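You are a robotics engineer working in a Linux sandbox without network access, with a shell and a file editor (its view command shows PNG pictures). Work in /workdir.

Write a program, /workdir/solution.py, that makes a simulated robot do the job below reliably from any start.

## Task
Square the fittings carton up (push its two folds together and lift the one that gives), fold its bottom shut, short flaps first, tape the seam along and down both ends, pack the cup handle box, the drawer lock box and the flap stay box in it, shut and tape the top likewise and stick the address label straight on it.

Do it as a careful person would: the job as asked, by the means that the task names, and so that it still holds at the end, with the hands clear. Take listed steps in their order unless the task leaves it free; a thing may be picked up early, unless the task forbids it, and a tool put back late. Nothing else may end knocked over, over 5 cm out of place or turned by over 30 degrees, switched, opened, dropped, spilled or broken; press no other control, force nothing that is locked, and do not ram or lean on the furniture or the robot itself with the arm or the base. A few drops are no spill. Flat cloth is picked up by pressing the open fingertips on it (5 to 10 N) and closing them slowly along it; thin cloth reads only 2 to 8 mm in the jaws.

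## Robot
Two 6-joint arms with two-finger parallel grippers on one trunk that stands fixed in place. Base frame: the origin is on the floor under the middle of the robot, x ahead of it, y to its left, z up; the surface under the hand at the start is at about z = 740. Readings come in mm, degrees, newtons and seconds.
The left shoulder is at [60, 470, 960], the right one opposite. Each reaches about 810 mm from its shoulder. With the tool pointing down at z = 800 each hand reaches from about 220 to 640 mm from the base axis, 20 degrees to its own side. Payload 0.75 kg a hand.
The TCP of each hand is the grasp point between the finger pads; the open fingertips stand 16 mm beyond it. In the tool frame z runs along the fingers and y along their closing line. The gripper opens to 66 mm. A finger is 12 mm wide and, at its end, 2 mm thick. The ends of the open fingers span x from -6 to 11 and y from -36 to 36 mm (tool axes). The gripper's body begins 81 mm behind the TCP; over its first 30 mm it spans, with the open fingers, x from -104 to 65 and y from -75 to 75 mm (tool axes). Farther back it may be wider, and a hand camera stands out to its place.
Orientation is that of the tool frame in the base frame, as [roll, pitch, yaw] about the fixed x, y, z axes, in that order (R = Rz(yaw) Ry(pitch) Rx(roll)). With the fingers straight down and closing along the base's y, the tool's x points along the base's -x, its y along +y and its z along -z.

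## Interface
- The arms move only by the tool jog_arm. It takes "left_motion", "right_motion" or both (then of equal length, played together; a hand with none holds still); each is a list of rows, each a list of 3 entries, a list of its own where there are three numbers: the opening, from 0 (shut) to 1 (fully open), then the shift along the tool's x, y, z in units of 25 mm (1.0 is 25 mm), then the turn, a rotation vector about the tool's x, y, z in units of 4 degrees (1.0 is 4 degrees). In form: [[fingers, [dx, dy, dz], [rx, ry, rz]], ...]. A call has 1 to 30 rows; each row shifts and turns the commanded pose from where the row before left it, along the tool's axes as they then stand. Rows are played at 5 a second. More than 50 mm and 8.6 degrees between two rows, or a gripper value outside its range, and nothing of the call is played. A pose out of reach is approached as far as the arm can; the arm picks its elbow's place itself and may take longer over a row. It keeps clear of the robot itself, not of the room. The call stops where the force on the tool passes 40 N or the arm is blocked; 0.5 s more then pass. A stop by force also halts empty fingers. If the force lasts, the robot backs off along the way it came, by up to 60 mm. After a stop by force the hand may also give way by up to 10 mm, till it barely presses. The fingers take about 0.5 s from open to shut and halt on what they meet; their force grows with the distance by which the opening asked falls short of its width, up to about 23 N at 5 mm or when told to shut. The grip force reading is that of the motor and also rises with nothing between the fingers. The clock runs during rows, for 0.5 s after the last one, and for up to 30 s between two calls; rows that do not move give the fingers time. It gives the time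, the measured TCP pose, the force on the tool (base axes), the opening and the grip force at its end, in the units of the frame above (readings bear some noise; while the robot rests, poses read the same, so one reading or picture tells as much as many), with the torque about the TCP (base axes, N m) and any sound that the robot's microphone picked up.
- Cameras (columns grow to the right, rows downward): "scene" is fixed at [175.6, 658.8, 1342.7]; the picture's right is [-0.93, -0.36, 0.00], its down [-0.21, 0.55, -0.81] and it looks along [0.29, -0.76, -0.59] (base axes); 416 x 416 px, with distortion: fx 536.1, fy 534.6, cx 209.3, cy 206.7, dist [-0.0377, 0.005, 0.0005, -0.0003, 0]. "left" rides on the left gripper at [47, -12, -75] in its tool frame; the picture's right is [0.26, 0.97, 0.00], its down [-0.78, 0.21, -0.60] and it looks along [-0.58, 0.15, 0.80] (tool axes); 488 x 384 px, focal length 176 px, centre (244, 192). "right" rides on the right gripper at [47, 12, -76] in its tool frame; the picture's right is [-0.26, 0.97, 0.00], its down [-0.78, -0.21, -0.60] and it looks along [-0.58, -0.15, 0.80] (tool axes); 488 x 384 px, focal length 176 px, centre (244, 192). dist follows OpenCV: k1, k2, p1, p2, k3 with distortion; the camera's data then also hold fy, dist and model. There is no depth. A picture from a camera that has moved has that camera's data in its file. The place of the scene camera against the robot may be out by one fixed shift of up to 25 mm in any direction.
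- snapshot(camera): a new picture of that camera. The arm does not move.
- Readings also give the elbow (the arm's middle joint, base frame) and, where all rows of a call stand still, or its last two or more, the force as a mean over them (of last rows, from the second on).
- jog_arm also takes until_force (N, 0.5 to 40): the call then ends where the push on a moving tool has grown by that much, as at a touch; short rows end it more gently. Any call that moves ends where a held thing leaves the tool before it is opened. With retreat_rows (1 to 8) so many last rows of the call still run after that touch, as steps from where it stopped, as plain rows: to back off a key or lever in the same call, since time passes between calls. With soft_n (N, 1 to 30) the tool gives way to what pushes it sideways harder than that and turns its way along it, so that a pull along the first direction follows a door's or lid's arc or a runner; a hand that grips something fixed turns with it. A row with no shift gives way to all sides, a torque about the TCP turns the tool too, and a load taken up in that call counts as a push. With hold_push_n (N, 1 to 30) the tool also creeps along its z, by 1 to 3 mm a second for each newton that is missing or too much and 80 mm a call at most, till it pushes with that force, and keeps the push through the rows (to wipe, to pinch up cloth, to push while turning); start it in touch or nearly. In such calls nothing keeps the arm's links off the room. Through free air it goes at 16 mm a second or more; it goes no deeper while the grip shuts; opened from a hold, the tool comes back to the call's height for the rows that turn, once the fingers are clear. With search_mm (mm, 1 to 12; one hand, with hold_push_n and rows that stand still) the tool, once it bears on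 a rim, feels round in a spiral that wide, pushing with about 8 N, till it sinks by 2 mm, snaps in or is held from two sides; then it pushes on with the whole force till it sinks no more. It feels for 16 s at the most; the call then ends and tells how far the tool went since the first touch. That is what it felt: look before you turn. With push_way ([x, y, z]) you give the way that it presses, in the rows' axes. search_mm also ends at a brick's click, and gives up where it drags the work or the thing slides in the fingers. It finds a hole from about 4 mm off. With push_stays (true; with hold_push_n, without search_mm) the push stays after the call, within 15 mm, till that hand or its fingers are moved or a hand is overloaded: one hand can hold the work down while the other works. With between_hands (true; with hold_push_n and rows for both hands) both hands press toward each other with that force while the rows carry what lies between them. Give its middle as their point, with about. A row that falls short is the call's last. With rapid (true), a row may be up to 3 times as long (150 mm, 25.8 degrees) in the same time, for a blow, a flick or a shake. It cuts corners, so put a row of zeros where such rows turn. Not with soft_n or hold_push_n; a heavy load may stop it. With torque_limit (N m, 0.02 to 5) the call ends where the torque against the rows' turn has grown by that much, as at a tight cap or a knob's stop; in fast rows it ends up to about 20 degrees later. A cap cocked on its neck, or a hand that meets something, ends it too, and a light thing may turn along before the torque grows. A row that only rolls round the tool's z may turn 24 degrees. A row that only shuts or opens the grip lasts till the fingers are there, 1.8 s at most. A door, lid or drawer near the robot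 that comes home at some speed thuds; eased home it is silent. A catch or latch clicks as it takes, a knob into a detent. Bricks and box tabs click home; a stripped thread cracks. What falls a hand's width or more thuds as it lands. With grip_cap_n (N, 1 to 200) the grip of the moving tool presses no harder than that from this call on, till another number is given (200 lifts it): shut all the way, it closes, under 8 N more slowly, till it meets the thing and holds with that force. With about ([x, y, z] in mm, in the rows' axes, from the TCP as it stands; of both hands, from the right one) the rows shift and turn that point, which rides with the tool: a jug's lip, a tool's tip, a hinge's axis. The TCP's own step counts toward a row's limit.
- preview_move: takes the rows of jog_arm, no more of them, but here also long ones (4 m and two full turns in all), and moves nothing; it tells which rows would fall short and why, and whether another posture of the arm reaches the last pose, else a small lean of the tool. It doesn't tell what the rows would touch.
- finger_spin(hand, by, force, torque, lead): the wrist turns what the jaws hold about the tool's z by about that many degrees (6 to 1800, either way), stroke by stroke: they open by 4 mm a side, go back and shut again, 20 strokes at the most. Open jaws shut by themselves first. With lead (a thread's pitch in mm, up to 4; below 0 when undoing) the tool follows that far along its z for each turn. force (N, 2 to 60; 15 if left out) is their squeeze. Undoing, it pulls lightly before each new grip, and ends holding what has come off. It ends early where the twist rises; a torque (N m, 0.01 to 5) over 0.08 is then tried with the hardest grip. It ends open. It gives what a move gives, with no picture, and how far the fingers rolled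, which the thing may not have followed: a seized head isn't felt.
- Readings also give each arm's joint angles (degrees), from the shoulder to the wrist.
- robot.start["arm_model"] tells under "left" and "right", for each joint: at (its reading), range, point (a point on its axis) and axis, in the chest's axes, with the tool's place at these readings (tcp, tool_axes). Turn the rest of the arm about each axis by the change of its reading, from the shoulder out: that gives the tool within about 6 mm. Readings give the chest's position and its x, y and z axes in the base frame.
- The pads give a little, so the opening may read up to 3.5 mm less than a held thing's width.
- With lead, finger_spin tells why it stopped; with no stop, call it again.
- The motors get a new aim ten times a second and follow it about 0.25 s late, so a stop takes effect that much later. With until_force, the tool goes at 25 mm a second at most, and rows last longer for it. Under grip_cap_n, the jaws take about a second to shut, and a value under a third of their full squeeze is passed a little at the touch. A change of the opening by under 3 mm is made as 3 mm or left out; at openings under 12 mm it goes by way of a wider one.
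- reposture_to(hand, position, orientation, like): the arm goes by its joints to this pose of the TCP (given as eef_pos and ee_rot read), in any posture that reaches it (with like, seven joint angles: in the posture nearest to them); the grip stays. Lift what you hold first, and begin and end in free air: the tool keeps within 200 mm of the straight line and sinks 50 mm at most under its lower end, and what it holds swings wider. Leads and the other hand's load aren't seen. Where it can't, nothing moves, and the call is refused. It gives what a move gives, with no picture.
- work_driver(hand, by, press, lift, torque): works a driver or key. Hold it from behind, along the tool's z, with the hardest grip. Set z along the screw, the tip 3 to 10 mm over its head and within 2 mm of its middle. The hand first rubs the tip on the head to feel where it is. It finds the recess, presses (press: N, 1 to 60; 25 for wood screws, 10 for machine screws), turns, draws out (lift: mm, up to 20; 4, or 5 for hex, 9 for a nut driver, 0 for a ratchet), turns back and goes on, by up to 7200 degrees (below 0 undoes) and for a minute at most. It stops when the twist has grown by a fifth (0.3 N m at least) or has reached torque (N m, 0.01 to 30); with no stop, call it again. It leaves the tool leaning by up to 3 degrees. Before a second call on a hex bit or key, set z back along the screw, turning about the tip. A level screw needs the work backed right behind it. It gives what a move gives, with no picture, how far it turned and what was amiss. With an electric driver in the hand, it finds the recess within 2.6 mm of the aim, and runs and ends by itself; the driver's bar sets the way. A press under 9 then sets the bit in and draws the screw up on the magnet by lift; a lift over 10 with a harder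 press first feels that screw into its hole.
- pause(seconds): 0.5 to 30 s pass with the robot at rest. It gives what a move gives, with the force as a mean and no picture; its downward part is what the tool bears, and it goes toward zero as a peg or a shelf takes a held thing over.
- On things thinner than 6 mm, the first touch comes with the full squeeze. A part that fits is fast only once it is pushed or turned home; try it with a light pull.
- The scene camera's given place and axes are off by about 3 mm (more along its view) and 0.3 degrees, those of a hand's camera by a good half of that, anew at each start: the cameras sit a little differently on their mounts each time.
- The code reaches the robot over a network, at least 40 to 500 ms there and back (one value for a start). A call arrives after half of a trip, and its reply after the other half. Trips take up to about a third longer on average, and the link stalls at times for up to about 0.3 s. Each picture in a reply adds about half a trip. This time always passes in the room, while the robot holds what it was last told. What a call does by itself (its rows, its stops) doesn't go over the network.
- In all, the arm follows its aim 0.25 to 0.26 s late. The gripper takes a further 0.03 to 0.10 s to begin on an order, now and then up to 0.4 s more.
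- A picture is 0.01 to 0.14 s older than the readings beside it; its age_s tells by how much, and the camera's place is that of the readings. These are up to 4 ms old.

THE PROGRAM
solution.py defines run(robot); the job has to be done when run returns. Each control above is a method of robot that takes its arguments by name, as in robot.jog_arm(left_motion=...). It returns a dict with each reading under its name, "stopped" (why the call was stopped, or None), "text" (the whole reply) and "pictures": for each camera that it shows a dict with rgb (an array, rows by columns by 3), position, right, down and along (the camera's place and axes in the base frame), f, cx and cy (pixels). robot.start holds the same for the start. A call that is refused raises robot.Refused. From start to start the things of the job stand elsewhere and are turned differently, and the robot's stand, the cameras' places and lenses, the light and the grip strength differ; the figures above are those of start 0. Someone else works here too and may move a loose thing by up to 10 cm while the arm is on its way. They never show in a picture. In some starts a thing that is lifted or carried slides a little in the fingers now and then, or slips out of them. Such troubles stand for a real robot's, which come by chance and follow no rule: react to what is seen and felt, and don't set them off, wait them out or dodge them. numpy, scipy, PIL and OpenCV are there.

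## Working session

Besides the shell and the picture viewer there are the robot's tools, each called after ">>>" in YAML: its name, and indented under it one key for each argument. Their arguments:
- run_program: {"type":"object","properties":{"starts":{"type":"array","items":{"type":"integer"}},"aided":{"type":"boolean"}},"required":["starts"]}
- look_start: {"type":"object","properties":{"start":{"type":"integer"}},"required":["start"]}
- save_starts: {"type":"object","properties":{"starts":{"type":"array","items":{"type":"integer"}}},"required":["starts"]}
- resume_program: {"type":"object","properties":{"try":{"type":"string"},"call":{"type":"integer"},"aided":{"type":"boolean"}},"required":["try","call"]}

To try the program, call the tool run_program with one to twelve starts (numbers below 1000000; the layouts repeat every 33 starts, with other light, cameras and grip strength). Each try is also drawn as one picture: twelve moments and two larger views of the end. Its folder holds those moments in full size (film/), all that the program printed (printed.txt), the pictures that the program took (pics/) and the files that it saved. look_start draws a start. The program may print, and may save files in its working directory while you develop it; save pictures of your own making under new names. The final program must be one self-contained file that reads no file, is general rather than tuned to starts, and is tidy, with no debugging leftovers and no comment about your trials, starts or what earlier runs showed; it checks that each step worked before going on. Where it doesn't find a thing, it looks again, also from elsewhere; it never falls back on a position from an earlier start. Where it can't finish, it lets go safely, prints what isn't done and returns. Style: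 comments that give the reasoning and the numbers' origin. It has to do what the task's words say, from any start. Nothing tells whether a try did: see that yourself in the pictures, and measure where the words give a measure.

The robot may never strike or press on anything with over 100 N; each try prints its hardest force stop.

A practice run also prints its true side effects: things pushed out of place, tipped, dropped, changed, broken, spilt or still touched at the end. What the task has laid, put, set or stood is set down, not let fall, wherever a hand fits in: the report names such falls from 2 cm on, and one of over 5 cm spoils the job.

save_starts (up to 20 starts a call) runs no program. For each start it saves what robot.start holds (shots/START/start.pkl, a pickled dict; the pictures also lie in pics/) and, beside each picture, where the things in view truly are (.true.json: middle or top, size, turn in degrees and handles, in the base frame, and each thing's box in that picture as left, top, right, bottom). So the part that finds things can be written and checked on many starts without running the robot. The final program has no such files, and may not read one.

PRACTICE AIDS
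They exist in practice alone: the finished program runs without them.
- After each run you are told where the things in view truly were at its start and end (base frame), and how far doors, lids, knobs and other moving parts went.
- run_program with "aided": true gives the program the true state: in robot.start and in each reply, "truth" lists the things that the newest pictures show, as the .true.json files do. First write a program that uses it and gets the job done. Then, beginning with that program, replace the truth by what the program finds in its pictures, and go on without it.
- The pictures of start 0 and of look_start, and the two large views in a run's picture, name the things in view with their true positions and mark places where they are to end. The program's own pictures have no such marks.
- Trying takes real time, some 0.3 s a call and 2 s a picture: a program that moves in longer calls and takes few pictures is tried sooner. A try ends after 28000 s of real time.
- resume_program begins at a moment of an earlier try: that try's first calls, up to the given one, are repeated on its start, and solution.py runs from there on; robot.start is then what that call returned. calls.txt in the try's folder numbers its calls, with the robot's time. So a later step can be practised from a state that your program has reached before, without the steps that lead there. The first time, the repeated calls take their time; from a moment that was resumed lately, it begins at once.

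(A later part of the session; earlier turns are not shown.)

```bash
cd /workdir; cat src/6_tape.py; cat src/7_run.py
```

```text
HANDLE = 24.0   # the gun's handle, between the jaws
# Where the gun is picked up. Nearer by, the leaning hand would touch the robot;
# turned less, the wrist would have to pass through straight.
STAND = Gun(410, -650, 15)


class Taper(Folder):
    """The tape gun, in the right hand."""

    # Where the fingertips are on the gun, in its axes. The hand leans towards the head, so that the gun
    # can hang from it; from a grip straight across the handle it would swing down and creep out.
    usual_grasp = grasp = np.array([41.0, 0, -18]), lean(X, 45, camera_up=True)
    strips = 0        # how many have been begun on this end of the carton
    gun_home = None   # where it lay before it was first touched

    def see_gun(self):
        arm, gun = self.right, self.gun
        views = self.look({arm: self.vantage(arm, point(gun, TABLE) + 70 * heading(gun.yaw), gun.yaw, 0, 230)})
        try:
            self.gun = find_gun(views, gun)
        except Hitch:
            self.gun = find_gun(self.sweep(arm))
        self.gun_home = self.gun_home or self.gun

    def shift_gun(self, goal):
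        """Draws the gun over the table by its handle, unless it lies near enough to the goal."""
        def on(gun, up, gap):
            return Aim(point(gun, TABLE + 8 + up) + 35 * heading(gun.yaw), lean(heading(gun.yaw), 0), gap)

        arm = self.right
        for _ in range(4):
            self.see_gun()
            if size(np.subtract(self.gun, goal)[:2]) < 15 and abs(wrap(self.gun.yaw - goal.yaw)) < 8:
                return
            self.body.enter({arm: [on(self.gun, 130, JAWS), on(self.gun, 0, JAWS), on(goal, 0, JAWS), on(goal, 120, JAWS)]})
            self.approach({arm: on(self.gun, 55, JAWS)})
            self.gun = find_gun(self.pictures(arm), self.gun)
            self.move({arm: on(self.gun, 0, JAWS)}, 15)
            self.grip(arm)
            self.move({arm: on(goal, 1, 0)}, 12, 5, holding=HANDLE)
            self.gun = goal
            self.grip(arm, JAWS)
            self.move({arm: on(goal, 120, JAWS)})
        raise Hitch("the tape gun won't lie where it should")

    def gun_at(self, p, R, gap=0):
        return Aim(p + R @ self.grasp[0], R @ self.grasp[1], gap)

    def roller_at(self, p, way, angle, push=np.zeros(3)):
        """The roller's middle at p, rolling along `way`; at -90 degrees the gun hangs straight down."""
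        R = frame(np.cross(Z, way), way * cos(angle) + Z * sin(angle))
        aim = self.gun_at(p - R @ ROLLER, R)
        return aim._replace(push=push, at=p - aim.p)

    def raising(self, gun):
        """Up by the handle while the head stays on the table, then low over it and round towards the carton."""
        p, R = gun.pose()
        head = point(p + R[:, 0] * 248, TABLE)
        swing = [self.gun_at(head + Q @ (p - head) + Z * min(angle, 3) - R[:, 0] * max(1.5 * angle - 30, 0), Q @ R)
                 for angle in range(0, 61, 10) for Q in [turn(R[:, 1], angle)]]
        return swing, [swing[-1].moved(30 * Z - 20 * R[:, 0])] + [
            self.roller_at(np.array([x, y, z]), heading(way), angle)
            for x, y, z, way, angle in ((480, -540, 790.0, -30, -80), (440, -480, 800.0, 30, -90), (450, -400, 800.0, 90, -90))]

    def reaching(self, gun):
        grip, way = self.gun_at(*gun.pose(), JAWS), heading(gun.yaw)
        return [Aim(grip.p + 110 * Z + 35 * way, lean(way, 20, camera_up=True), JAWS), grip.moved(35 * Z), grip]

    def take_gun(self):
        arm = self.right
        self.shift_gun(STAND)
        above, near, grip = self.reaching(self.gun)
        self.body.enter({arm: [above, near, grip, *sum(self.raising(self.gun), [])]})
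        self.approach({arm: near}, mm=20)
        self.move({arm: grip}, 10, rest=2)
        self.grip(arm)
        demand(abs(self.body.gap(arm) - HANDLE + 2) < 5, "the tape gun isn't in the jaws")
        (p, R), (tips, axes) = self.gun.pose(), self.body.pose(arm)
        self.grasp = (tips - p) @ R * (1, 0, 1), R.T @ grip.R
        swing, carry = self.raising(self.gun)
        self.move({arm: swing[1:]}, 15, 4, holding=HANDLE)
        arm.load = 3.5, (np.array([120, 15, 0]) - self.grasp[0]) @ self.grasp[1]   # its weight is mostly the roll's
        self.move({arm: carry}, 30, 6, holding=HANDLE)

    def check_grasp(self, views):
        self.grasp = find_grasp(views, *self.body.pose(self.right), self.grasp, self.carton.parts())

    def lay_gun_down(self):
        """If it has slid in the jaws it is laid so much farther out, so that the hand ends where it began. The hand
        leans no more than it did then, or its housing would meet the table: that turns the gun back in the jaws."""
        arm = self.right
        with suppress(Hitch):
            self.check_grasp(self.pictures(arm))
        x, y, _ = point(self.gun, 0) + heading(self.gun.yaw) * max(self.usual_grasp[0][0] - self.grasp[0][0], 0)
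        self.gun = self.gun._replace(x=x, y=y)
        swing, carry = self.raising(self.gun)
        self.grasp = np.array([self.grasp[0][0], 0, self.usual_grasp[0][2]]), self.usual_grasp[1]
        above, near, grip = self.reaching(self.gun)
        swing = [Aim(point(aim.p, max(aim.p[2], grip.p[2])), grip.R if aim.R[2, 2] > grip.R[2, 2] else aim.R) for aim in swing]
        self.move({arm: carry[::-1]}, 30, 6, holding=HANDLE)
        arm.load = 0.0, np.zeros(3)
        self.move({arm: swing[::-1]}, 15, 4, holding=HANDLE)
        self.grip(arm, JAWS)
        self.move({arm: [near, above]})

    def taping(self, carton):
        """The left hand holds the flaps shut, at first astride the seam and then beside it. The roller, 12 in radius,
        runs up one end wall, along the seam and down the other; the tape takes hold from about 5 N on. The gun leans
        more and more ahead, so that the roller meets the far wall and the blade stays off the tape."""
        u, n, top = carton.u, carton.n, carton.top

        def astride(up, force=0):
            return Aim(top + 80 * u + up * Z, lean(-u, 40), JAWS, -force * Z)

        def beside(up, force=0, along=20, across=52):
            return Aim(top + along * u + across * n + up * Z, lean(heading(carton.yaw + 115), 55), 0, -force * Z)

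        def roll(*stations):
            return {self.right: [self.roller_at(top + along * u + up * Z, u, angle, force * (u * cos(way) + Z * sin(way)))
                                 for along, up, angle, force, way in stations]}

        return [({self.left: [astride(65)]}, 35),
                (roll((-170, -58, -90, 0, 0), (-137, -58, -90, 0, 0)), 15),
                ({self.left: [astride(40, 5), astride(20, 12), astride(10, 12)]}, 8),
                (roll((-124, -58, -90, 0, 0), (-120, -58, -90, 8, 0)), 4),
                (roll((-120, -20, -90, 8, 0), (-120, -8, -90, 8, 0)), 8),
                # The push eases at the corner, or the roller would shoot over it and the blade cut.
                (roll((-122, -2, -90, 5, 0), (-124, 6, -90, 3, 0), (-123, 17, -90, 2, 0), (-113, 16, -90, 2, -45), (-100, 12, -90, 8, -90)), 4),
                (roll((-20, 12, -90, 8, -90)), 10),
                ({self.left: [astride(10), astride(60), beside(90, 0, 100, 90), beside(25)]}, 30),
                ({self.left: [beside(4, 12)]}, 8),
                (roll((30, 12, -115, 8, -90), (80, 12, -145, 8, -90)), 16),
                (roll((100, 12, -145, 8, -90), (122, 10, -145, 6, -90), (124, -8, -145, 8, 180)), 5),
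                (roll((124, -47, -145, 8, 180)), 5),
                # Tipping the gun back brings the blade onto the tape.
                (roll(*((124, -50, angle, 7, 180) for angle in (-136, -130, -124, -116))), 8),
                (roll((150, -50, -116, 0, 0), (160, 50, -100, 0, 0), (-170, 50, -90, 0, 0)), 30),
                ({self.left: [beside(4), beside(90, 0, 60, 100)]}, 30)]

    def run_tape(self, carton):
        """The roller has to keep within 15 mm of the seam, or the tape doesn't take."""
        arm, shift, views = self.right, np.zeros(3), self.pictures(self.right, self.left)
        demand(still_there(views[1:], carton), "the carton has been moved")
        self.check_grasp(views)
        script = self.taping(carton)
        demand(self.grasp[0][0] > 15 and reachable(arm, route(script, arm), 0), "the tape gun has slid too far in the jaws")
        self.approach({arm: script[1][0][arm][-1]})
        self.guesses, self.body.heard = (carton._replace(long_left=90, long_right=90), carton), ""
        self.perform(script[2:3])
        for plan, mm in script[3:5]:
            shift = self.roll_along(plan[arm], mm, shift)
        demand("rip" in self.body.heard, "the tape doesn't come off the roll")
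        self.strips += 1
        for plan, mm in script[5:]:
            if arm not in plan:
                self.move(plan, mm, 4)
                continue
            if plan[arm][0].push[2] < -1:   # the gun that leans at 35 degrees falls back by 0.7 of what it gives upwards
                shift = shift + carton.u * (0.7 * max(-shift[2], 0) - shift @ carton.u)
            shift = self.roll_along(plan[arm], mm, shift)

    def roll_along(self, aims, mm, shift):
        """One stretch. The gun pries the jaws apart as it is pressed, so the roller is then fed in by as much as the
        hand has overshot. A hand that is held back at a corner takes it again, wider. Gives the shift from here on."""
        arm, n, first, last = self.right, self.carton.n, aims[0].push, aims[-1].push
        for _ in range(4):
            self.move({arm: [aim.moved(shift) for aim in aims]}, mm, 4, holding=HANDLE)
            if size(np.cross(first, last)) < 1 or self.body.lag(arm) @ unit(first) > -8:
                break
            shift = shift - 8 * unit(last)
        else:
            raise Hitch("the roller won't go round the corner")
        shift = shift - 0.7 * n * (self.body.lag(arm) @ n + shift @ n)   # back towards the seam
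        for _ in range(4 * (size(last) > 7.5)):
            beyond = self.body.lag(arm) @ unit(last)
            if abs(beyond) < 1.5:
                break
            shift = shift + beyond * unit(last)
            demand(shift @ unit(last) < 32, "the roller has lost the carton")
            self.move({arm: aims[-1].moved(shift)}, 4, holding=HANDLE)
        return shift

    def tape(self):
        if self.in_place([self.taping], *TAPING_PLACE):
            arm, carton, self.guesses = self.right, self.carton, (self.carton,)
            self.rest(*self.arms)
            self.take_gun()
            script = self.taping(carton)
            try:
                self.approach(script[0][0])
                self.approach(script[1][0], holding=HANDLE)
                self.run_tape(carton)
            except Hitch:
                if self.body.gap(arm) > HANDLE - 9:
                    self.rest(self.left)
                    clear = self.taping(carton)[-2][0][arm][-1]
                    self.move({arm: [Aim(point(arm.aim.p, arm.aim.p[2] + 60) - arm.aim.push * 3, arm.aim.R), clear]}, 15, holding=HANDLE)
                    self.lay_gun_down()
                raise
            self.lay_gun_down()

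    def is_taped(self):
        """After three strips it is enough that the flaps stay shut."""
        return self.carton.long_left > 80 and (self.strips >= 3 or min(tape_seen(self.views, self.carton)) > 0.8)


# The short flaps swing down to 55 from the carton's middle, so two boxes lie side by side within that, and the
# third on top of them. For each: how far along the carton it is lowered and where it is then pushed to, how far
# across it the fingertips are, the height of what it rests on, and the hand's tilt, which lifts its housing
# over the long flap. The box is let go with its lower end on the floor.
PACKING = {"red": (27, 27, 32, 747, 25), "blue": (-30, -19, 32, 747, 25), "green": (0, 0, 15, 787, 8)}


class Job(Taper):
    taped = labelled = False
    centrings = 0

    def __init__(self, robot):
        super().__init__(robot)
        self.boxes, self.carton = {}, None

    def stowing(self, carton, colour):
        box, (first, last, across, floor, tilt) = self.boxes[colour], PACKING[colour]
        height = floor + (box.length / 2 + OFF_MIDDLE) * sin(tilt) + (box.height - DEPTH) * cos(tilt)

        def at(along, up=0, gap=0):   # rolled so that the fingers' rail stays between the short flaps
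            R = turn(carton.n, (along - last) / 4) @ lean(carton.n, 25 if up > 100 else tilt)
            return Aim(point(carton.middle + along * carton.u + across * carton.n, height + up), R, gap)

        above, free = at(first, 985 - height), box.width + 8
        return [({self.left: aims}, mm) for aims, mm in (
            ([Aim(above.p + 220 * carton.u, lean(heading(-40), 0), 0), above], 30), ([at(first, 45)], 15), ([at(first, 8)], 6),
            ([at(first, 2), at(last), at(last, -6), at(last, -6)], 4), ([at(last, -6, free)] * 3, 6), ([at(last, 985 - height, free)], 20))]

    def look_inside(self, colour):
        """The box, if it is in the carton. Both short flaps show from above, which places the carton best along its length."""
        carton, arm = self.carton, self.left
        self.rest(self.right)
        self.rise(arm, 944)
        views = self.look({arm: self.vantage(arm, carton.middle, bearing(carton.n), 5, 150)})
        self.carton = carton.put(carton.middle + carton.u * ((find_carton(views, carton).middle - carton.middle) @ carton.u), carton.yaw)
        with suppress(Hitch):
            box = find_box(views, colour, self.screen, floor=PACKING[colour][3])
            return box if carton.block().distance(box.at()) == 0 else None

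    def stow(self, colour):
        arm = self.left
        self.rest(arm)
        self.locate(colour)
        if not self.packing_grips(colour, self.boxes[colour]):
            self.park(colour)
        box, script = self.boxes[colour], self.stowing(self.carton, colour)
        self.take(colour, min(self.packing_grips(colour, box), key=lambda way: abs(wrap(box.yaw + way + 20))), OFF_MIDDLE)
        grip, (outside, above), self.guesses = arm.aim, script[0][0][arm], (self.carton,)
        try:
            self.move({arm: [grip.moved(Z * 90), outside, above]}, 30, holding=box.width)
            self.body.trim(arm)
            tips, axes = self.body.pose(arm)
            held = tips + (CORNERS * (box.length + 20, box.width, box.height) + (OFF_MIDDLE, 0, box.height / 2 - DEPTH)) @ axes.T
            demand(still_there(self.pictures(arm), self.carton, [held]), "the carton has been moved")
            for plan, mm in script[1:3]:
                self.move(plan, mm, holding=box.width)
                self.settle(arm)
        except Hitch:
            if self.body.gap(arm) > box.width - 9:
                self.rise(arm, 985)
                self.move({arm: [outside, grip.moved(Z * 90), grip.moved(Z * 15)]}, 25)
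                self.move({arm: grip}, 5)
            raise
        self.perform(script[3:])

    def centre(self, box):
        """The top box has 8 mm to spare from either short flap: it is gripped again and moved to the middle."""
        arm, carton = self.left, self.carton
        way = heading(carton.yaw - 90 + wrap(box.yaw - carton.yaw + 90, 180))
        grip = Aim(box.at(z=765 + box.height) + way * (22 - (box.at() - carton.middle) @ carton.n), lean(way, 15), JAWS)
        goal = Aim(point(carton.middle + 22 * carton.n, grip.p[2]), lean(carton.n, 15), 0)
        self.guesses = (carton,)
        self.approach({arm: [grip.moved(Z * 140), grip.moved(Z * 30)]}, mm=15)
        self.move({arm: grip}, 8)
        self.grip(arm)
        self.move({arm: [grip.moved(Z * 6).opened(0), goal.moved(Z * 6)]}, 4)
        self.settle(arm)
        self.move({arm: [goal, *[goal.opened(JAWS)] * 3]}, 4)
        self.move({arm: goal.moved(Z * 140).opened(JAWS)}, 20)

    def pack(self):
        colour = next(iter(self.boxes))
        if self.in_place([*(partial(self.stowing, colour=other) for other in self.boxes), self.folding_short], (305, -20), 90):
            box, carton = self.look_inside(colour), self.carton
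            if not box:
                self.stow(colour)
            elif colour == "green" and 3.5 < abs((box.at() - carton.middle) @ carton.u) < 25 and self.centrings < 3:
                self.centrings += 1
                self.centre(box)
            else:
                del self.boxes[colour]

    def peeling(self, pitch, side):
        way = heading(self.feeder.yaw)
        end = self.feeder.at(-83, 0, 815)
        return [({self.left: [pinch(end + along * way + up * Z, way, tilt, gap, side) for along, up, tilt, gap in stations]}, mm) for stations, mm in (
            ([(-60, 70, pitch + 10, 26), (-25, 10, pitch, 26)], 35), ([(-10, 0, pitch, 26), (14, -1, pitch, 26)], 8),
            ([(14, -1, pitch, 0)] * 4, 8), ([(-15, 5, pitch, 0)], 5), ([(-50, 50, pitch, 0), (-70, 130, 30, 0)], 8))]

    def labelling(self, carton, side):
        way = -carton.u
        end = carton.top + 33 * carton.n + 57 * way

        def lay(angle, up=0, gap=0, back=0):
            return pinch(end - way * (100 * cos(angle) + back) + Z * (100 * sin(angle) + up), way, 50, gap, side)

        def dab(along, up, force=0, gap=0):
            return Aim(end - along * way + up * Z, lean(heading(carton.yaw - 35), 35), gap, -force * Z)

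        return [({self.left: [lay(60, 50), lay(60, 30)], self.right: [dab(-70, 90), dab(-50, 60)]}, 35),
                ({self.left: [lay(angle) for angle in (60, 48, 30, 15, 7)]}, 6),
                ({self.right: [dab(15, 28), dab(15, 12), dab(15, 2)]}, 10),
                ({self.left: [lay(7, 0, 13)] * 3 + [lay(7, 2, 13, 35)]}, 4),
                ({self.left: [lay(7, 80, 13, 90)]}, 30),
                # Pressed down point by point, for rubbing would drag the carton along.
                ({self.right: [dab(*station, gap) for gap, alongs in ((0, (15, 45, 75, 105)), (40, range(96, 17, -13))) for along in alongs
                               for station in ((along, 12, 0), (along, 3, 6), (along, 3, 6), (along, 12, 0))]}, 10),
                ({self.right: [dab(0, 90)]}, 30)]

    def peels(self):
        """The pitches and sides from which the left hand can take the label, and the room that it needs for each."""
        routes = {(pitch, side): route(self.peeling(pitch, side), self.left) for pitch in (20, 27, 35, 42) for side in (1, -1)}
        return {way: hand(aims) for room in (15, 3) for way, aims in routes.items()
                if reachable(self.left, aims, room) and self.plate.distance(hand(aims)) > 4}

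    def see_feeder(self):
        arm, feeder = self.left, self.feeder
        self.rest(*self.arms)
        views = self.look({arm: self.vantage(arm, feeder.at(-40, 0, 815), feeder.yaw, 15, 150)})
        self.feeder = find_feeder(views, (feeder.x - 110, feeder.x + 110), (feeder.y - 110, feeder.y + 110))
        return label_on_feeder(views[0], self.feeder)

    def peel(self, pitch, side):
        arm, script = self.left, self.peeling(pitch, side)
        self.body.enter({arm: route(script, arm)})
        self.approach(script[0][0])
        self.perform(script[1:])

    def stick(self, side):
        for _ in range(3):
            script = self.labelling(self.carton, side)
            self.body.enter({arm: route(script, arm) for arm in self.arms})
            self.approach(script[0][0])
            views = self.pictures(*self.arms)
            held = self.left.aim.p + (CORNERS * (100, 70, 130) + 55 * Z) @ self.left.aim.R.T
            if still_there(views, self.carton, [held]):
                break
            self.carton = find_carton(views, self.carton, behind=[held])
        self.guesses = (self.carton,)
        self.perform(script[1:2])
        *above, touch = script[2][0][self.right]
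        self.approach({self.right: above}, mm=10)
        self.perform(shifted(script[3:], {self.right: Z * self.bear({self.right: touch}, 4)[self.right]}))

    def label(self):
        if not self.see_feeder():
            raise Failure("the address label is lost")
        peels = self.peels()

        def way_past(carton):
            return next((way for way, swept in peels.items() if carton.block().distance(swept) > 8
                         and self.fits(self.labelling(carton, way[1]))), None)

        if way_past(self.carton) or self.in_place([lambda carton: way_past(carton) and self.labelling(carton, way_past(carton)[1])], (340, -150), 120):
            pitch, side = way_past(self.carton)
            self.peel(pitch, side)
            self.stick(side)
            carton = self.see(behind=[self.carton.top + CORNERS * (170, 130, 2) @ turn(Z, self.carton.yaw).T])
            skew = label_skew(self.views, carton)
            if abs(skew) > 5:
                print(f"The label is {abs(skew):.0f} degrees off straight.")
            self.labelled = True

    def put_gun_back(self):
        self.rest(*self.arms)
        self.shift_gun(self.gun_home)
        self.rest(self.right)

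    def next_step(self):
        """What the carton, as it is seen, needs next."""
        carton, self.grasp = self.see(), self.usual_grasp
        if carton.lying:
            self.taped, self.creased, self.strips = False, False, 0
            return self.square if carton.shear < 70 else self.roll
        if carton.lower_shut and self.boxes:
            return self.pack
        if carton.short < 45 or not self.creased:
            return self.true_up if abs(carton.shear - 90) > 7 else self.fold_short_flaps
        if min(carton.long_left, carton.long_right) < 20:
            return self.fold_long_flaps
        self.taped = self.taped or self.is_taped()
        if not self.taped:
            return self.tape
        if not carton.lower_shut:
            return self.roll
        return None if self.labelled else self.label

    def undone(self):
        if not (self.carton and self.carton.lower_shut):
            yield "squaring, shutting and taping the carton's bottom"
        yield from (f"packing the {BOX_NAMES[colour]}" for colour in self.boxes or (() if self.carton else BOXES))
        if not (self.carton and self.carton.lower_shut and self.taped):
            yield "shutting and taping the top"
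        yield "putting the tape gun back" if self.labelled else "the label"

    def prepare(self):
        self.attempt(self.survey)
        self.clear_the_way()
        if self.gun.y > STAND.y + 20:
            self.rest(*self.arms)
            self.attempt(self.shift_gun, STAND)
        self.rest(*self.arms)
        self.guesses = (self.carton,)

    def finish(self):
        for _ in range(60):
            step = self.attempt(self.next_step)
            if not step:
                return self.attempt(self.put_gun_back)
            with suppress(Hitch):
                self.attempt(step, tries=1)
                self.plate = PLATE
        raise Hitch("too many steps have gone wrong")


def pinch(p, way, pitch, gap, side):
    """The fingers point along `way` and down by the pitch, one above the other."""
    return Aim(p, frame(way * cos(pitch) - Z * sin(pitch), side * np.cross(Z, way)), gap)


def run(robot):
    job = Job(robot)
    try:
        job.prepare()
        job.finish()
    except (Hitch, Failure) as trouble:
        job.withdraw()
        print(f"Stopped, for {trouble}. Not done: {', '.join(job.undone())}.")
```

```bash
cd /workdir; cat src/1_motion.py; cat tmp/off.py; cat tmp/g1.py
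```

```text
from contextlib import suppress
from functools import cache, partial
from itertools import combinations, islice, product
from typing import NamedTuple

import cv2
import numpy as np
from scipy.optimize import minimize
from scipy.sparse import csr_matrix
from scipy.sparse.csgraph import connected_components
from scipy.spatial.transform import Rotation

X, Y, Z = np.eye(3)
TABLE = 740.0


class Hitch(Exception):
    """A step did not go as planned. The caller backs off, looks again and retries."""


class Failure(Exception):
    """Something has gone wrong that can't be made good."""


def demand(condition, trouble):
    if not condition:
        raise Hitch(trouble)


# ---------------------------------------------------------------- geometry

def sin(degrees):
    return np.sin(np.radians(degrees))


def cos(degrees):
    return np.cos(np.radians(degrees))


def wrap(degrees, period=360.0):
    return (degrees + period / 2) % period - period / 2


def size(v):
    return float(np.linalg.norm(v))


def unit(v):
    return np.asarray(v, float) / size(v)


def point(xy, z):
    return np.array([xy[0], xy[1], z], float)


def heading(degrees):
    return np.array([cos(degrees), sin(degrees), 0.0])


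def bearing(v):
    return float(np.degrees(np.arctan2(v[1], v[0])))


def turn(axis, degrees):
    x, y, z = unit(axis)
    K = np.array([[0, -z, y], [z, 0, -x], [-y, x, 0]])
    return np.eye(3) + sin(degrees) * K + (1 - cos(degrees)) * K @ K


def rotation(vector):
    return Rotation.from_rotvec(vector, degrees=True).as_matrix()


def rotation_vector(R):
    return Rotation.from_matrix(R).as_rotvec(degrees=True)


def frame(z, x):
    z = unit(z)
    x = unit(x - z * (x @ z))
    return np.column_stack([x, np.cross(z, x), z])


def lean(way, degrees, camera_up=False):
    """Fingers down, tipped towards the level direction `way`, the jaws closing across it."""
    up = way * cos(degrees) + Z * sin(degrees)
    return frame(way * sin(degrees) - Z * cos(degrees), up if camera_up else -up)


def between(a, b, share):
    return a[0] + (b[0] - a[0]) * share, a[1] @ rotation(rotation_vector(a[1].T @ b[1]) * share)


def steps(a, b, mm, degrees):
    return int(np.ceil(max(size(b[0] - a[0]) / mm, size(rotation_vector(a[1].T @ b[1])) / degrees, 1)))


# ---------------------------------------------------------------- arms

TIPS = 16.0     # the fingertips stand this far beyond the TCP
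JAWS = 66.0     # widest opening


class Aim(NamedTuple):
    """A waypoint: the place of the fingertips' middle, the tool's axes, the opening in mm
    (None: as it is), a force to put on the work, and where it acts, measured from the tips."""
    p: np.ndarray
    R: np.ndarray
    gap: float = None
    push: np.ndarray = np.zeros(3)
    at: np.ndarray = np.zeros(3)

    def moved(self, by):
        return self._replace(p=self.p + by)

    def opened(self, gap):
        return self._replace(gap=gap)


class Arm:
    """One arm: its links and ranges (those of the robot's arm_model), and what it was last told."""
    LOW = np.array([-175.0, -104, 26, -175, -105, -175])   # the elbow is kept 15 degrees off straight
    HIGH = np.array([175.0, 70, 178, 175, 126, 175])
    UPPER, FORE, HAND = np.array([60.0, 0, 300]), 300.0, 199.7 + TIPS
    GIVE = np.array([0.6, 0.25, 0.27, 0.5, 0.4, 3.5])   # degrees per N m, measured by pressing

    def __init__(self, name):
        self.name = name
        self.side = 1 if name == "left" else -1
        self.shoulder = np.array([60.0, 470.0 * self.side, 960.0])
        self.offset = np.zeros(6)    # true joint angles less the readings
        self.mount = np.zeros(6)     # the camera's true seat against the given one: mm, degrees
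        self.trim = np.zeros(6)      # the lag that the friction model leaves over
        self.drift = np.zeros(6)     # the way in which each joint last moved, -1 to 1
        self.cast = np.zeros(3)      # the camera's colour cast
        self.load = 0.0, np.zeros(3)   # the weight in the jaws, and its middle in the tool's axes
        self.aim = self.q = self.command = None

    def chain(self, q):
        """The tips' pose, with a point on each joint's axis and that axis."""
        s = -self.side
        R1 = turn(Z, s * q[0])
        R2 = R1 @ turn(Y, q[1])
        R3 = R2 @ turn(Y, q[2])
        R4 = R3 @ turn(Z, s * q[3])
        R = R4 @ turn(Y, q[4]) @ turn(Z, s * q[5])
        elbow = self.shoulder + R2 @ self.UPPER
        wrist = elbow + R3[:, 2] * self.FORE
        points = np.array([self.shoulder, self.shoulder, elbow, elbow, wrist, wrist])
        axes = np.array([s * Z, R1[:, 1], R1[:, 1], s * R3[:, 2], R4[:, 1], s * R[:, 2]])
        return wrist + R[:, 2] * self.HAND, R, points, axes

    def solve(self, p, R):
        """The joint angles for a pose, with the wrist bent either way; none if out of reach."""
        s, w = -self.side, p - R[:, 2] * self.HAND - self.shoulder
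        a, b, d = size(self.UPPER), self.FORE, size(w)
        if d > a + b - 3:
            return []
        kink = np.arctan2(self.UPPER[0], self.UPPER[2])
        q2 = np.arctan2(size(w[:2]), w[2]) - np.arccos((a * a + d * d - b * b) / (2 * a * d)) - kink
        q3 = np.pi - np.arccos((a * a + b * b - d * d) / (2 * a * b)) + kink
        M = (turn(Z, bearing(w)) @ turn(Y, np.degrees(q2 + q3))).T @ R
        return [np.degrees([s * np.arctan2(w[1], w[0]), q2, q3, s * np.arctan2(k * M[1, 2], k * M[0, 2]),
                            k * np.arccos(np.clip(M[2, 2], -1, 1)), s * np.arctan2(k * M[2, 1], -k * M[2, 0])])
                for k in (1, -1)]

    def room(self, q):
        """Degrees to the nearest joint end, or to the straight wrist, where the arm can't follow."""
        return min((q - self.LOW).min(), (self.HIGH - q).min(), abs(q[4]) - 8)

    def follow(self, q, aims):
        """The least room on straight lines from the joint angles q through the aims."""
        least, last = self.room(q), self.chain(q)[:2]
        for aim in aims:
            n = steps(last, aim, 40, 8)
            if n > 21:   # half a turn might be made either way round
                return -np.inf
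            for k in range(1, n + 1):
                options = self.solve(*between(last, aim, k / n))
                if not options or np.abs(options[int(q[4] < 0)] - q).max() > 70:
                    return -np.inf
                q = options[int(q[4] < 0)]
                least = min(least, self.room(q))
            last = aim
        return least

    def told(self, q, aim):
        """The pose to ask for so that the soft joints end at q, pushing as the aim says."""
        p, R, points, axes = self.chain(q)
        elbow, wrist = points[2], points[4]
        # Link masses in kg and the lags in degrees are fitted to readings of free moves:
        # each joint trails by its friction, the shoulder's growing with the weight that it bears.
        masses = ((0.8, 0.3 * self.shoulder + 0.7 * elbow), (0.75, (elbow + wrist) / 2), (1.05, wrist + R[:, 2] * 66))
        weight = 9.81e-3 * sum(m * (c - self.shoulder) @ np.cross(axes[1], Z) for m, c in masses)
        lag = -self.drift * np.array([0.08, 0.065 * weight + 0.22, 0.45, 0.0, 0.2, 0.1])
        lag[1] += 0.065 * weight - 0.1
        for force, at in ((aim.push, aim.at), (Z * self.load[0], R @ self.load[1])):
            lag -= self.GIVE * np.sum(axes * np.cross((p + at - points) / 1000, force), axis=1)
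        p, R = self.chain(q - self.offset - lag - self.trim)[:2]
        return p - R[:, 2] * TIPS, R


class Body:
    """Both arms, moved in the true base frame."""

    def __init__(self, robot):
        self.robot, self.reply, self.heard = robot, robot.start, ""
        self.left, self.right = self.arms = Arm("left"), Arm("right")
        self.take_stock()

    def joints(self, arm):
        return np.delete(self.reply[arm.name + "_joint angles"], 2)   # the third is a dummy

    def read(self, arm):
        return (np.array(self.reply[arm.name + "_eef_pos"]),
                Rotation.from_euler("xyz", self.reply[arm.name + "_ee_rot"], degrees=True).as_matrix())

    def gap(self, arm):
        return self.reply[arm.name + "_opening"]

    def force(self, arm):
        return np.array(self.reply[arm.name + "_wrist_force"])

    def pose(self, arm):
        """Where the fingertips truly are."""
        p, R = self.read(arm)
        return corrected(arm, self.joints(arm), arm.offset, p + R[:, 2] * TIPS, R)

    def lag(self, arm):
        """How far the point at which the hand pushes is from where it should be."""
        p, R = self.pose(arm)
        return p + R @ arm.aim.R.T @ arm.aim.at - arm.aim.p - arm.aim.at

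    def take_stock(self, *arms):
        """At the start and after a stop the commanded pose is the measured one."""
        for arm in arms or self.arms:
            arm.command = self.read(arm)
            self.reckon(arm)

    def reckon(self, arm):
        arm.q, arm.aim = self.joints(arm) + arm.offset, Aim(*self.pose(arm), arm.aim.gap if arm.aim else JAWS)

    def trim(self, *arms):
        """In free air, what a hand falls short by is added to its later commands."""
        for arm in arms or self.arms:
            arm.trim = np.clip(arm.trim + self.joints(arm) + arm.offset - arm.q, -2.5, 2.5)

    def call(self, name, **arguments):
        try:
            self.reply = getattr(self.robot, name)(**arguments)
        except self.robot.Refused as refusal:
            raise Hitch(f"{name} was refused: {refusal}") from None
        self.heard += self.reply.get("heard", "")

    def move(self, plan, mm=35, degrees=7, rest=1, holding=None, **options):
        """Takes each arm of the plan through its aims on straight lines, the arms in step, at so
        many mm and degrees a row. `holding` is the width of a thing that must stay in the jaws."""
        plan = {arm: [aims] if isinstance(aims, Aim) else list(aims) for arm, aims in plan.items()}
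        count = max(map(len, plan.values()))
        plan = {arm: aims + aims[-1:] * (count - len(aims)) for arm, aims in plan.items()}
        for _ in range(4):
            rows = self.lay_out(plan, mm, degrees, rest)
            leg = self.play(rows, options)
            demand(not holding or min(map(self.gap, plan)) > holding - 9, "the thing has left the fingers")
            if leg is None:
                return
            # Springy card or a box just let go counts as a held thing leaving: go on from there.
            plan = {arm: aims[leg:] for arm, aims in plan.items()}
        raise Hitch("the move keeps being stopped")

    def lay_out(self, plan, mm, degrees, rest):
        """Rows of (number of the leg, {arm: (aim, joint angles)})."""
        rows, last = [], {arm: (arm.aim, arm.q) for arm in plan}
        for leg, ends in enumerate(zip(*plan.values())):
            begins = [last[arm][0] for arm in plan]
            n = max(steps(a, b, mm, degrees) for a, b in zip(begins, ends))
            for share in np.arange(1, n + 1) / n:
                for arm, a, b in zip(plan, begins, ends):
                    aim = Aim(*between(a, b, share), a.gap if b.gap is None else b.gap,
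                              a.push + (b.push - a.push) * share, a.at + (b.at - a.at) * share)
                    options = arm.solve(aim.p, aim.R)
                    if not options:
                        raise Hitch(f"the {arm.name} hand can't reach {aim.p.round()}")
                    last[arm] = aim, min(options, key=lambda q: size(q - last[arm][1]))
                rows.append((leg, dict(last)))
        return rows + rows[-1:] * rest

    def play(self, rows, options):
        """Plays the rows; gives the leg at which a held thing left the tool, if one did."""
        while rows:
            arms, legs = list(rows[0][1]), []
            before = {arm: (arm.aim, arm.q, arm.command, arm.drift) for arm in arms}
            motions = {arm.name + "_motion": [] for arm in arms}
            while rows and len(legs) <= 27:
                (leg, row), rows = rows[0], rows[1:]
                told = {}
                for arm, (aim, q) in row.items():
                    arm.drift = np.clip(arm.drift + (q - arm.q) / 0.4, -1, 1)
                    arm.aim, arm.q, told[arm] = aim, q, arm.told(q, aim)
                n = max(steps(arm.command, told[arm], 49, 8.4) for arm in arms)
                legs += [leg] * n
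                for arm in arms:
                    for k in range(n, 0, -1):
                        (p0, R0), (p, R) = arm.command, between(arm.command, told[arm], 1 / k)
                        motions[arm.name + "_motion"].append([float(arm.aim.gap / JAWS), (R0.T @ (p - p0) / 25).tolist(),
                                                              (rotation_vector(R0.T @ R) / 4).tolist()])
                        arm.command = p, R
            try:
                self.call("jog_arm", **motions, **options)
            except Hitch:
                for arm, state in before.items():
                    arm.aim, arm.q, arm.command, arm.drift = state
                raise
            stopped = self.reply["stopped"]
            short = [text for key, text in self.reply.items() if "out of reach" in key]
            if stopped:
                self.take_stock()
                if "held thing" not in stopped:
                    raise Hitch(stopped)
                return legs[int(stopped.split("row ")[1].split()[0].strip(":")) - 1]
            if short:
                self.take_stock(*arms)
                raise Hitch(short[0])
        return None

    def rise(self, arm, z=1010):
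        """Straight up, as far as the reach allows."""
        for top in np.arange(z, arm.aim.p[2], -30):
            if arm.follow(arm.q, [arm.aim.moved(Z * (top - arm.aim.p[2]))]) > 0:
                return self.move({arm: Aim(point(arm.aim.p, top), arm.aim.R)})

    def enter(self, plan, **options):
        """Brings each arm through free air to the first of its aims, with the wrist bent the way
        that leaves room for the others too. If no straight line leads there, it goes by its joints."""
        plan = {arm: [aims] if isinstance(aims, Aim) else aims for arm, aims in plan.items()}
        for arm, aims in plan.items():
            if arm.follow(arm.q, aims) <= 3:
                self.change_posture(arm, aims)
        straight = {arm: aims[0] for arm, aims in plan.items()
                    if steps(arm.aim, aims[0], 0.1, 0.1) > 1 or aims[0].gap not in (None, arm.aim.gap)}
        if straight:
            self.move(straight, **options)

    def change_posture(self, arm, aims):
        """By the joints to well above the first aim. Where the even path of the joints strays 200 mm from the
        straight line or sinks by 50, the robot takes another that can't be foreseen: so it goes in stages that don't."""
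        def even(q):
            path = np.array([arm.chain(q)[0] for q in np.linspace(arm.q, q, 9)])
            line = np.linspace(path[0], path[-1], 9)
            return abs(q[4]) > 12 and max(map(size, path - line)) < 140 and path[:, 2].min() > line[:, 2].min() - 30

        postures = [(2 * min(arm.follow(q, aims), 10) + up / 20 - size(q - arm.q) / 50, q)
                    for up in (0, 40, 80, 120) if aims[0].p[2] + up < 1100 or not up for q in arm.solve(aims[0].p + Z * up, aims[0].R)]
        merit, goal = max(postures, key=lambda posture: posture[0], default=(-np.inf, None))
        demand(merit > -16, f"the {arm.name} hand can't work at {aims[0].p.round()}")
        self.rise(arm, 1040)
        while size(goal - arm.q) > 0.01:
            q = next(filter(even, np.linspace(goal, arm.q, 8, endpoint=False)), goal)
            arm.drift, arm.trim = np.clip((q - arm.q) / 0.4, -1, 1), np.zeros(6)
            aim = Aim(*arm.chain(q)[:2], arm.aim.gap)
            p, R = arm.told(q, aim)
            self.call("reposture_to", hand=arm.name, position=p.tolist(), like=np.insert(q - arm.offset, 2, 0).tolist(),
                      orientation=Rotation.from_matrix(R).as_euler("xyz", degrees=True).tolist())
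            if self.reply["stopped"]:
                self.take_stock()
                raise Hitch(self.reply["stopped"])
            arm.aim, arm.q, arm.command = aim, q, (p, R)

    def picture(self, arm):
        return View(self.robot.snapshot(camera=arm.name)["pictures"][arm.name], arm, self)


def corrected(arm, readings, offset, p, R):
    """A pose that rides on the hand, moved from where the motors place it to where it is."""
    p0, R0 = arm.chain(readings)[:2]
    p1, R1 = arm.chain(readings + offset)[:2]
    return p1 + R1 @ R0.T @ (p - p0), R1 @ R0.T @ R
"""offline helpers"""
import sys; sys.path.insert(0,'/workdir')
import dev, core, numpy as np, cv2, time, pickle, glob, json
from core import *
class Stub:
    def __init__(s,start): s.start=start
def replay(run,upto=10**9):
    """body, list of (n,view,truth)"""
    L=dev.load(run); b=Body(Stub(L[0][3])); out=[]; T={}
    for n,name,k,r in L:
        if n>upto: break
        for t in r.get('truth') or []: T[t['name']]=t
        if 'left_eef_pos' in r: b.reply=r
        for cam,pic in (r.get('pictures') or {}).items():
            if cam!='scene':
                a=b.left if cam=='left' else b.right
                v=View(pic,a,b); v.n=n; v.truth=dict(T); v.fresh={t['name']:t for t in r.get('truth') or []}; out.append(v)
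    return b,out
def mont(ims,name,cols=4,sc=1):
    ims=[cv2.resize(a,None,fx=sc,fy=sc,interpolation=cv2.INTER_AREA if sc<1 else cv2.INTER_CUBIC) for a in ims]
    ims=[np.dstack([a]*3) if a.ndim==2 else a for a in ims]
    H=max(a.shape[0] for a in ims); W=max(a.shape[1] for a in ims); M=np.zeros(((len(ims)+cols-1)//cols*H,cols*W,3),np.uint8)
    for i,a in enumerate(ims): M[i//cols*H:i//cols*H+a.shape[0],i%cols*W:i%cols*W+a.shape[1]]=a
    cv2.imwrite('/workdir/tmp/'+name+'.png',M[:,:,::-1])
def views(run,cp=None,cprun=None):
    """views of a run by call number, with the calibration of a checkpoint"""
    fs=sorted(glob.glob(f'/workdir/runs/{cprun or run}*/cp/{cp or "*"}.pkl')); job=pickle.load(open(fs[0],'rb')); b=job.body; out={}; T={}
    for n,name,k,r in dev.load(run):
        for t in r.get('truth') or []: T[t['name']]=t
        if 'left_eef_pos' in r: b.reply=r
        if name=='snapshot':
            cam=k['camera']
            if cam!='scene':
                v=View(r['pictures'][cam],b.left if cam=='left' else b.right,b); v.truth=dict(T); out[n]=v
    return job,out
def over(v,parts,covers=(),col=(0,255,0),a=None):
    a=v.rgb.copy() if a is None else a; cv2.drawContours(a,cv2.findContours(v.outline(parts,covers),cv2.RETR_LIST,cv2.CHAIN_APPROX_NONE)[0],-1,col,1); return a
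def lay(l): return ((np.clip(l,-1,1)+1)*127).astype(np.uint8)
import sys; sys.path.insert(0,'/workdir/tmp')
from off import *
for d in sorted(glob.glob('/workdir/runs/08[123]_*')):
    run=d.split('/')[-1]
    b,V=replay(run,20); calibrate(b.arms,V[:14]); vs=V[1:14:2]; t=V[13].truth.get('red tape gun')
    m=Match(vs,[view.evidence("red","tape") for view in vs],lambda gun:(placed(GUN,*Gun(*gun).pose()),))
    h=find_gun(vs); print(run[-3:],np.round(h),round(m.agreement(h),2),t and (t['handles'][0][:2],t['yaw']))
```

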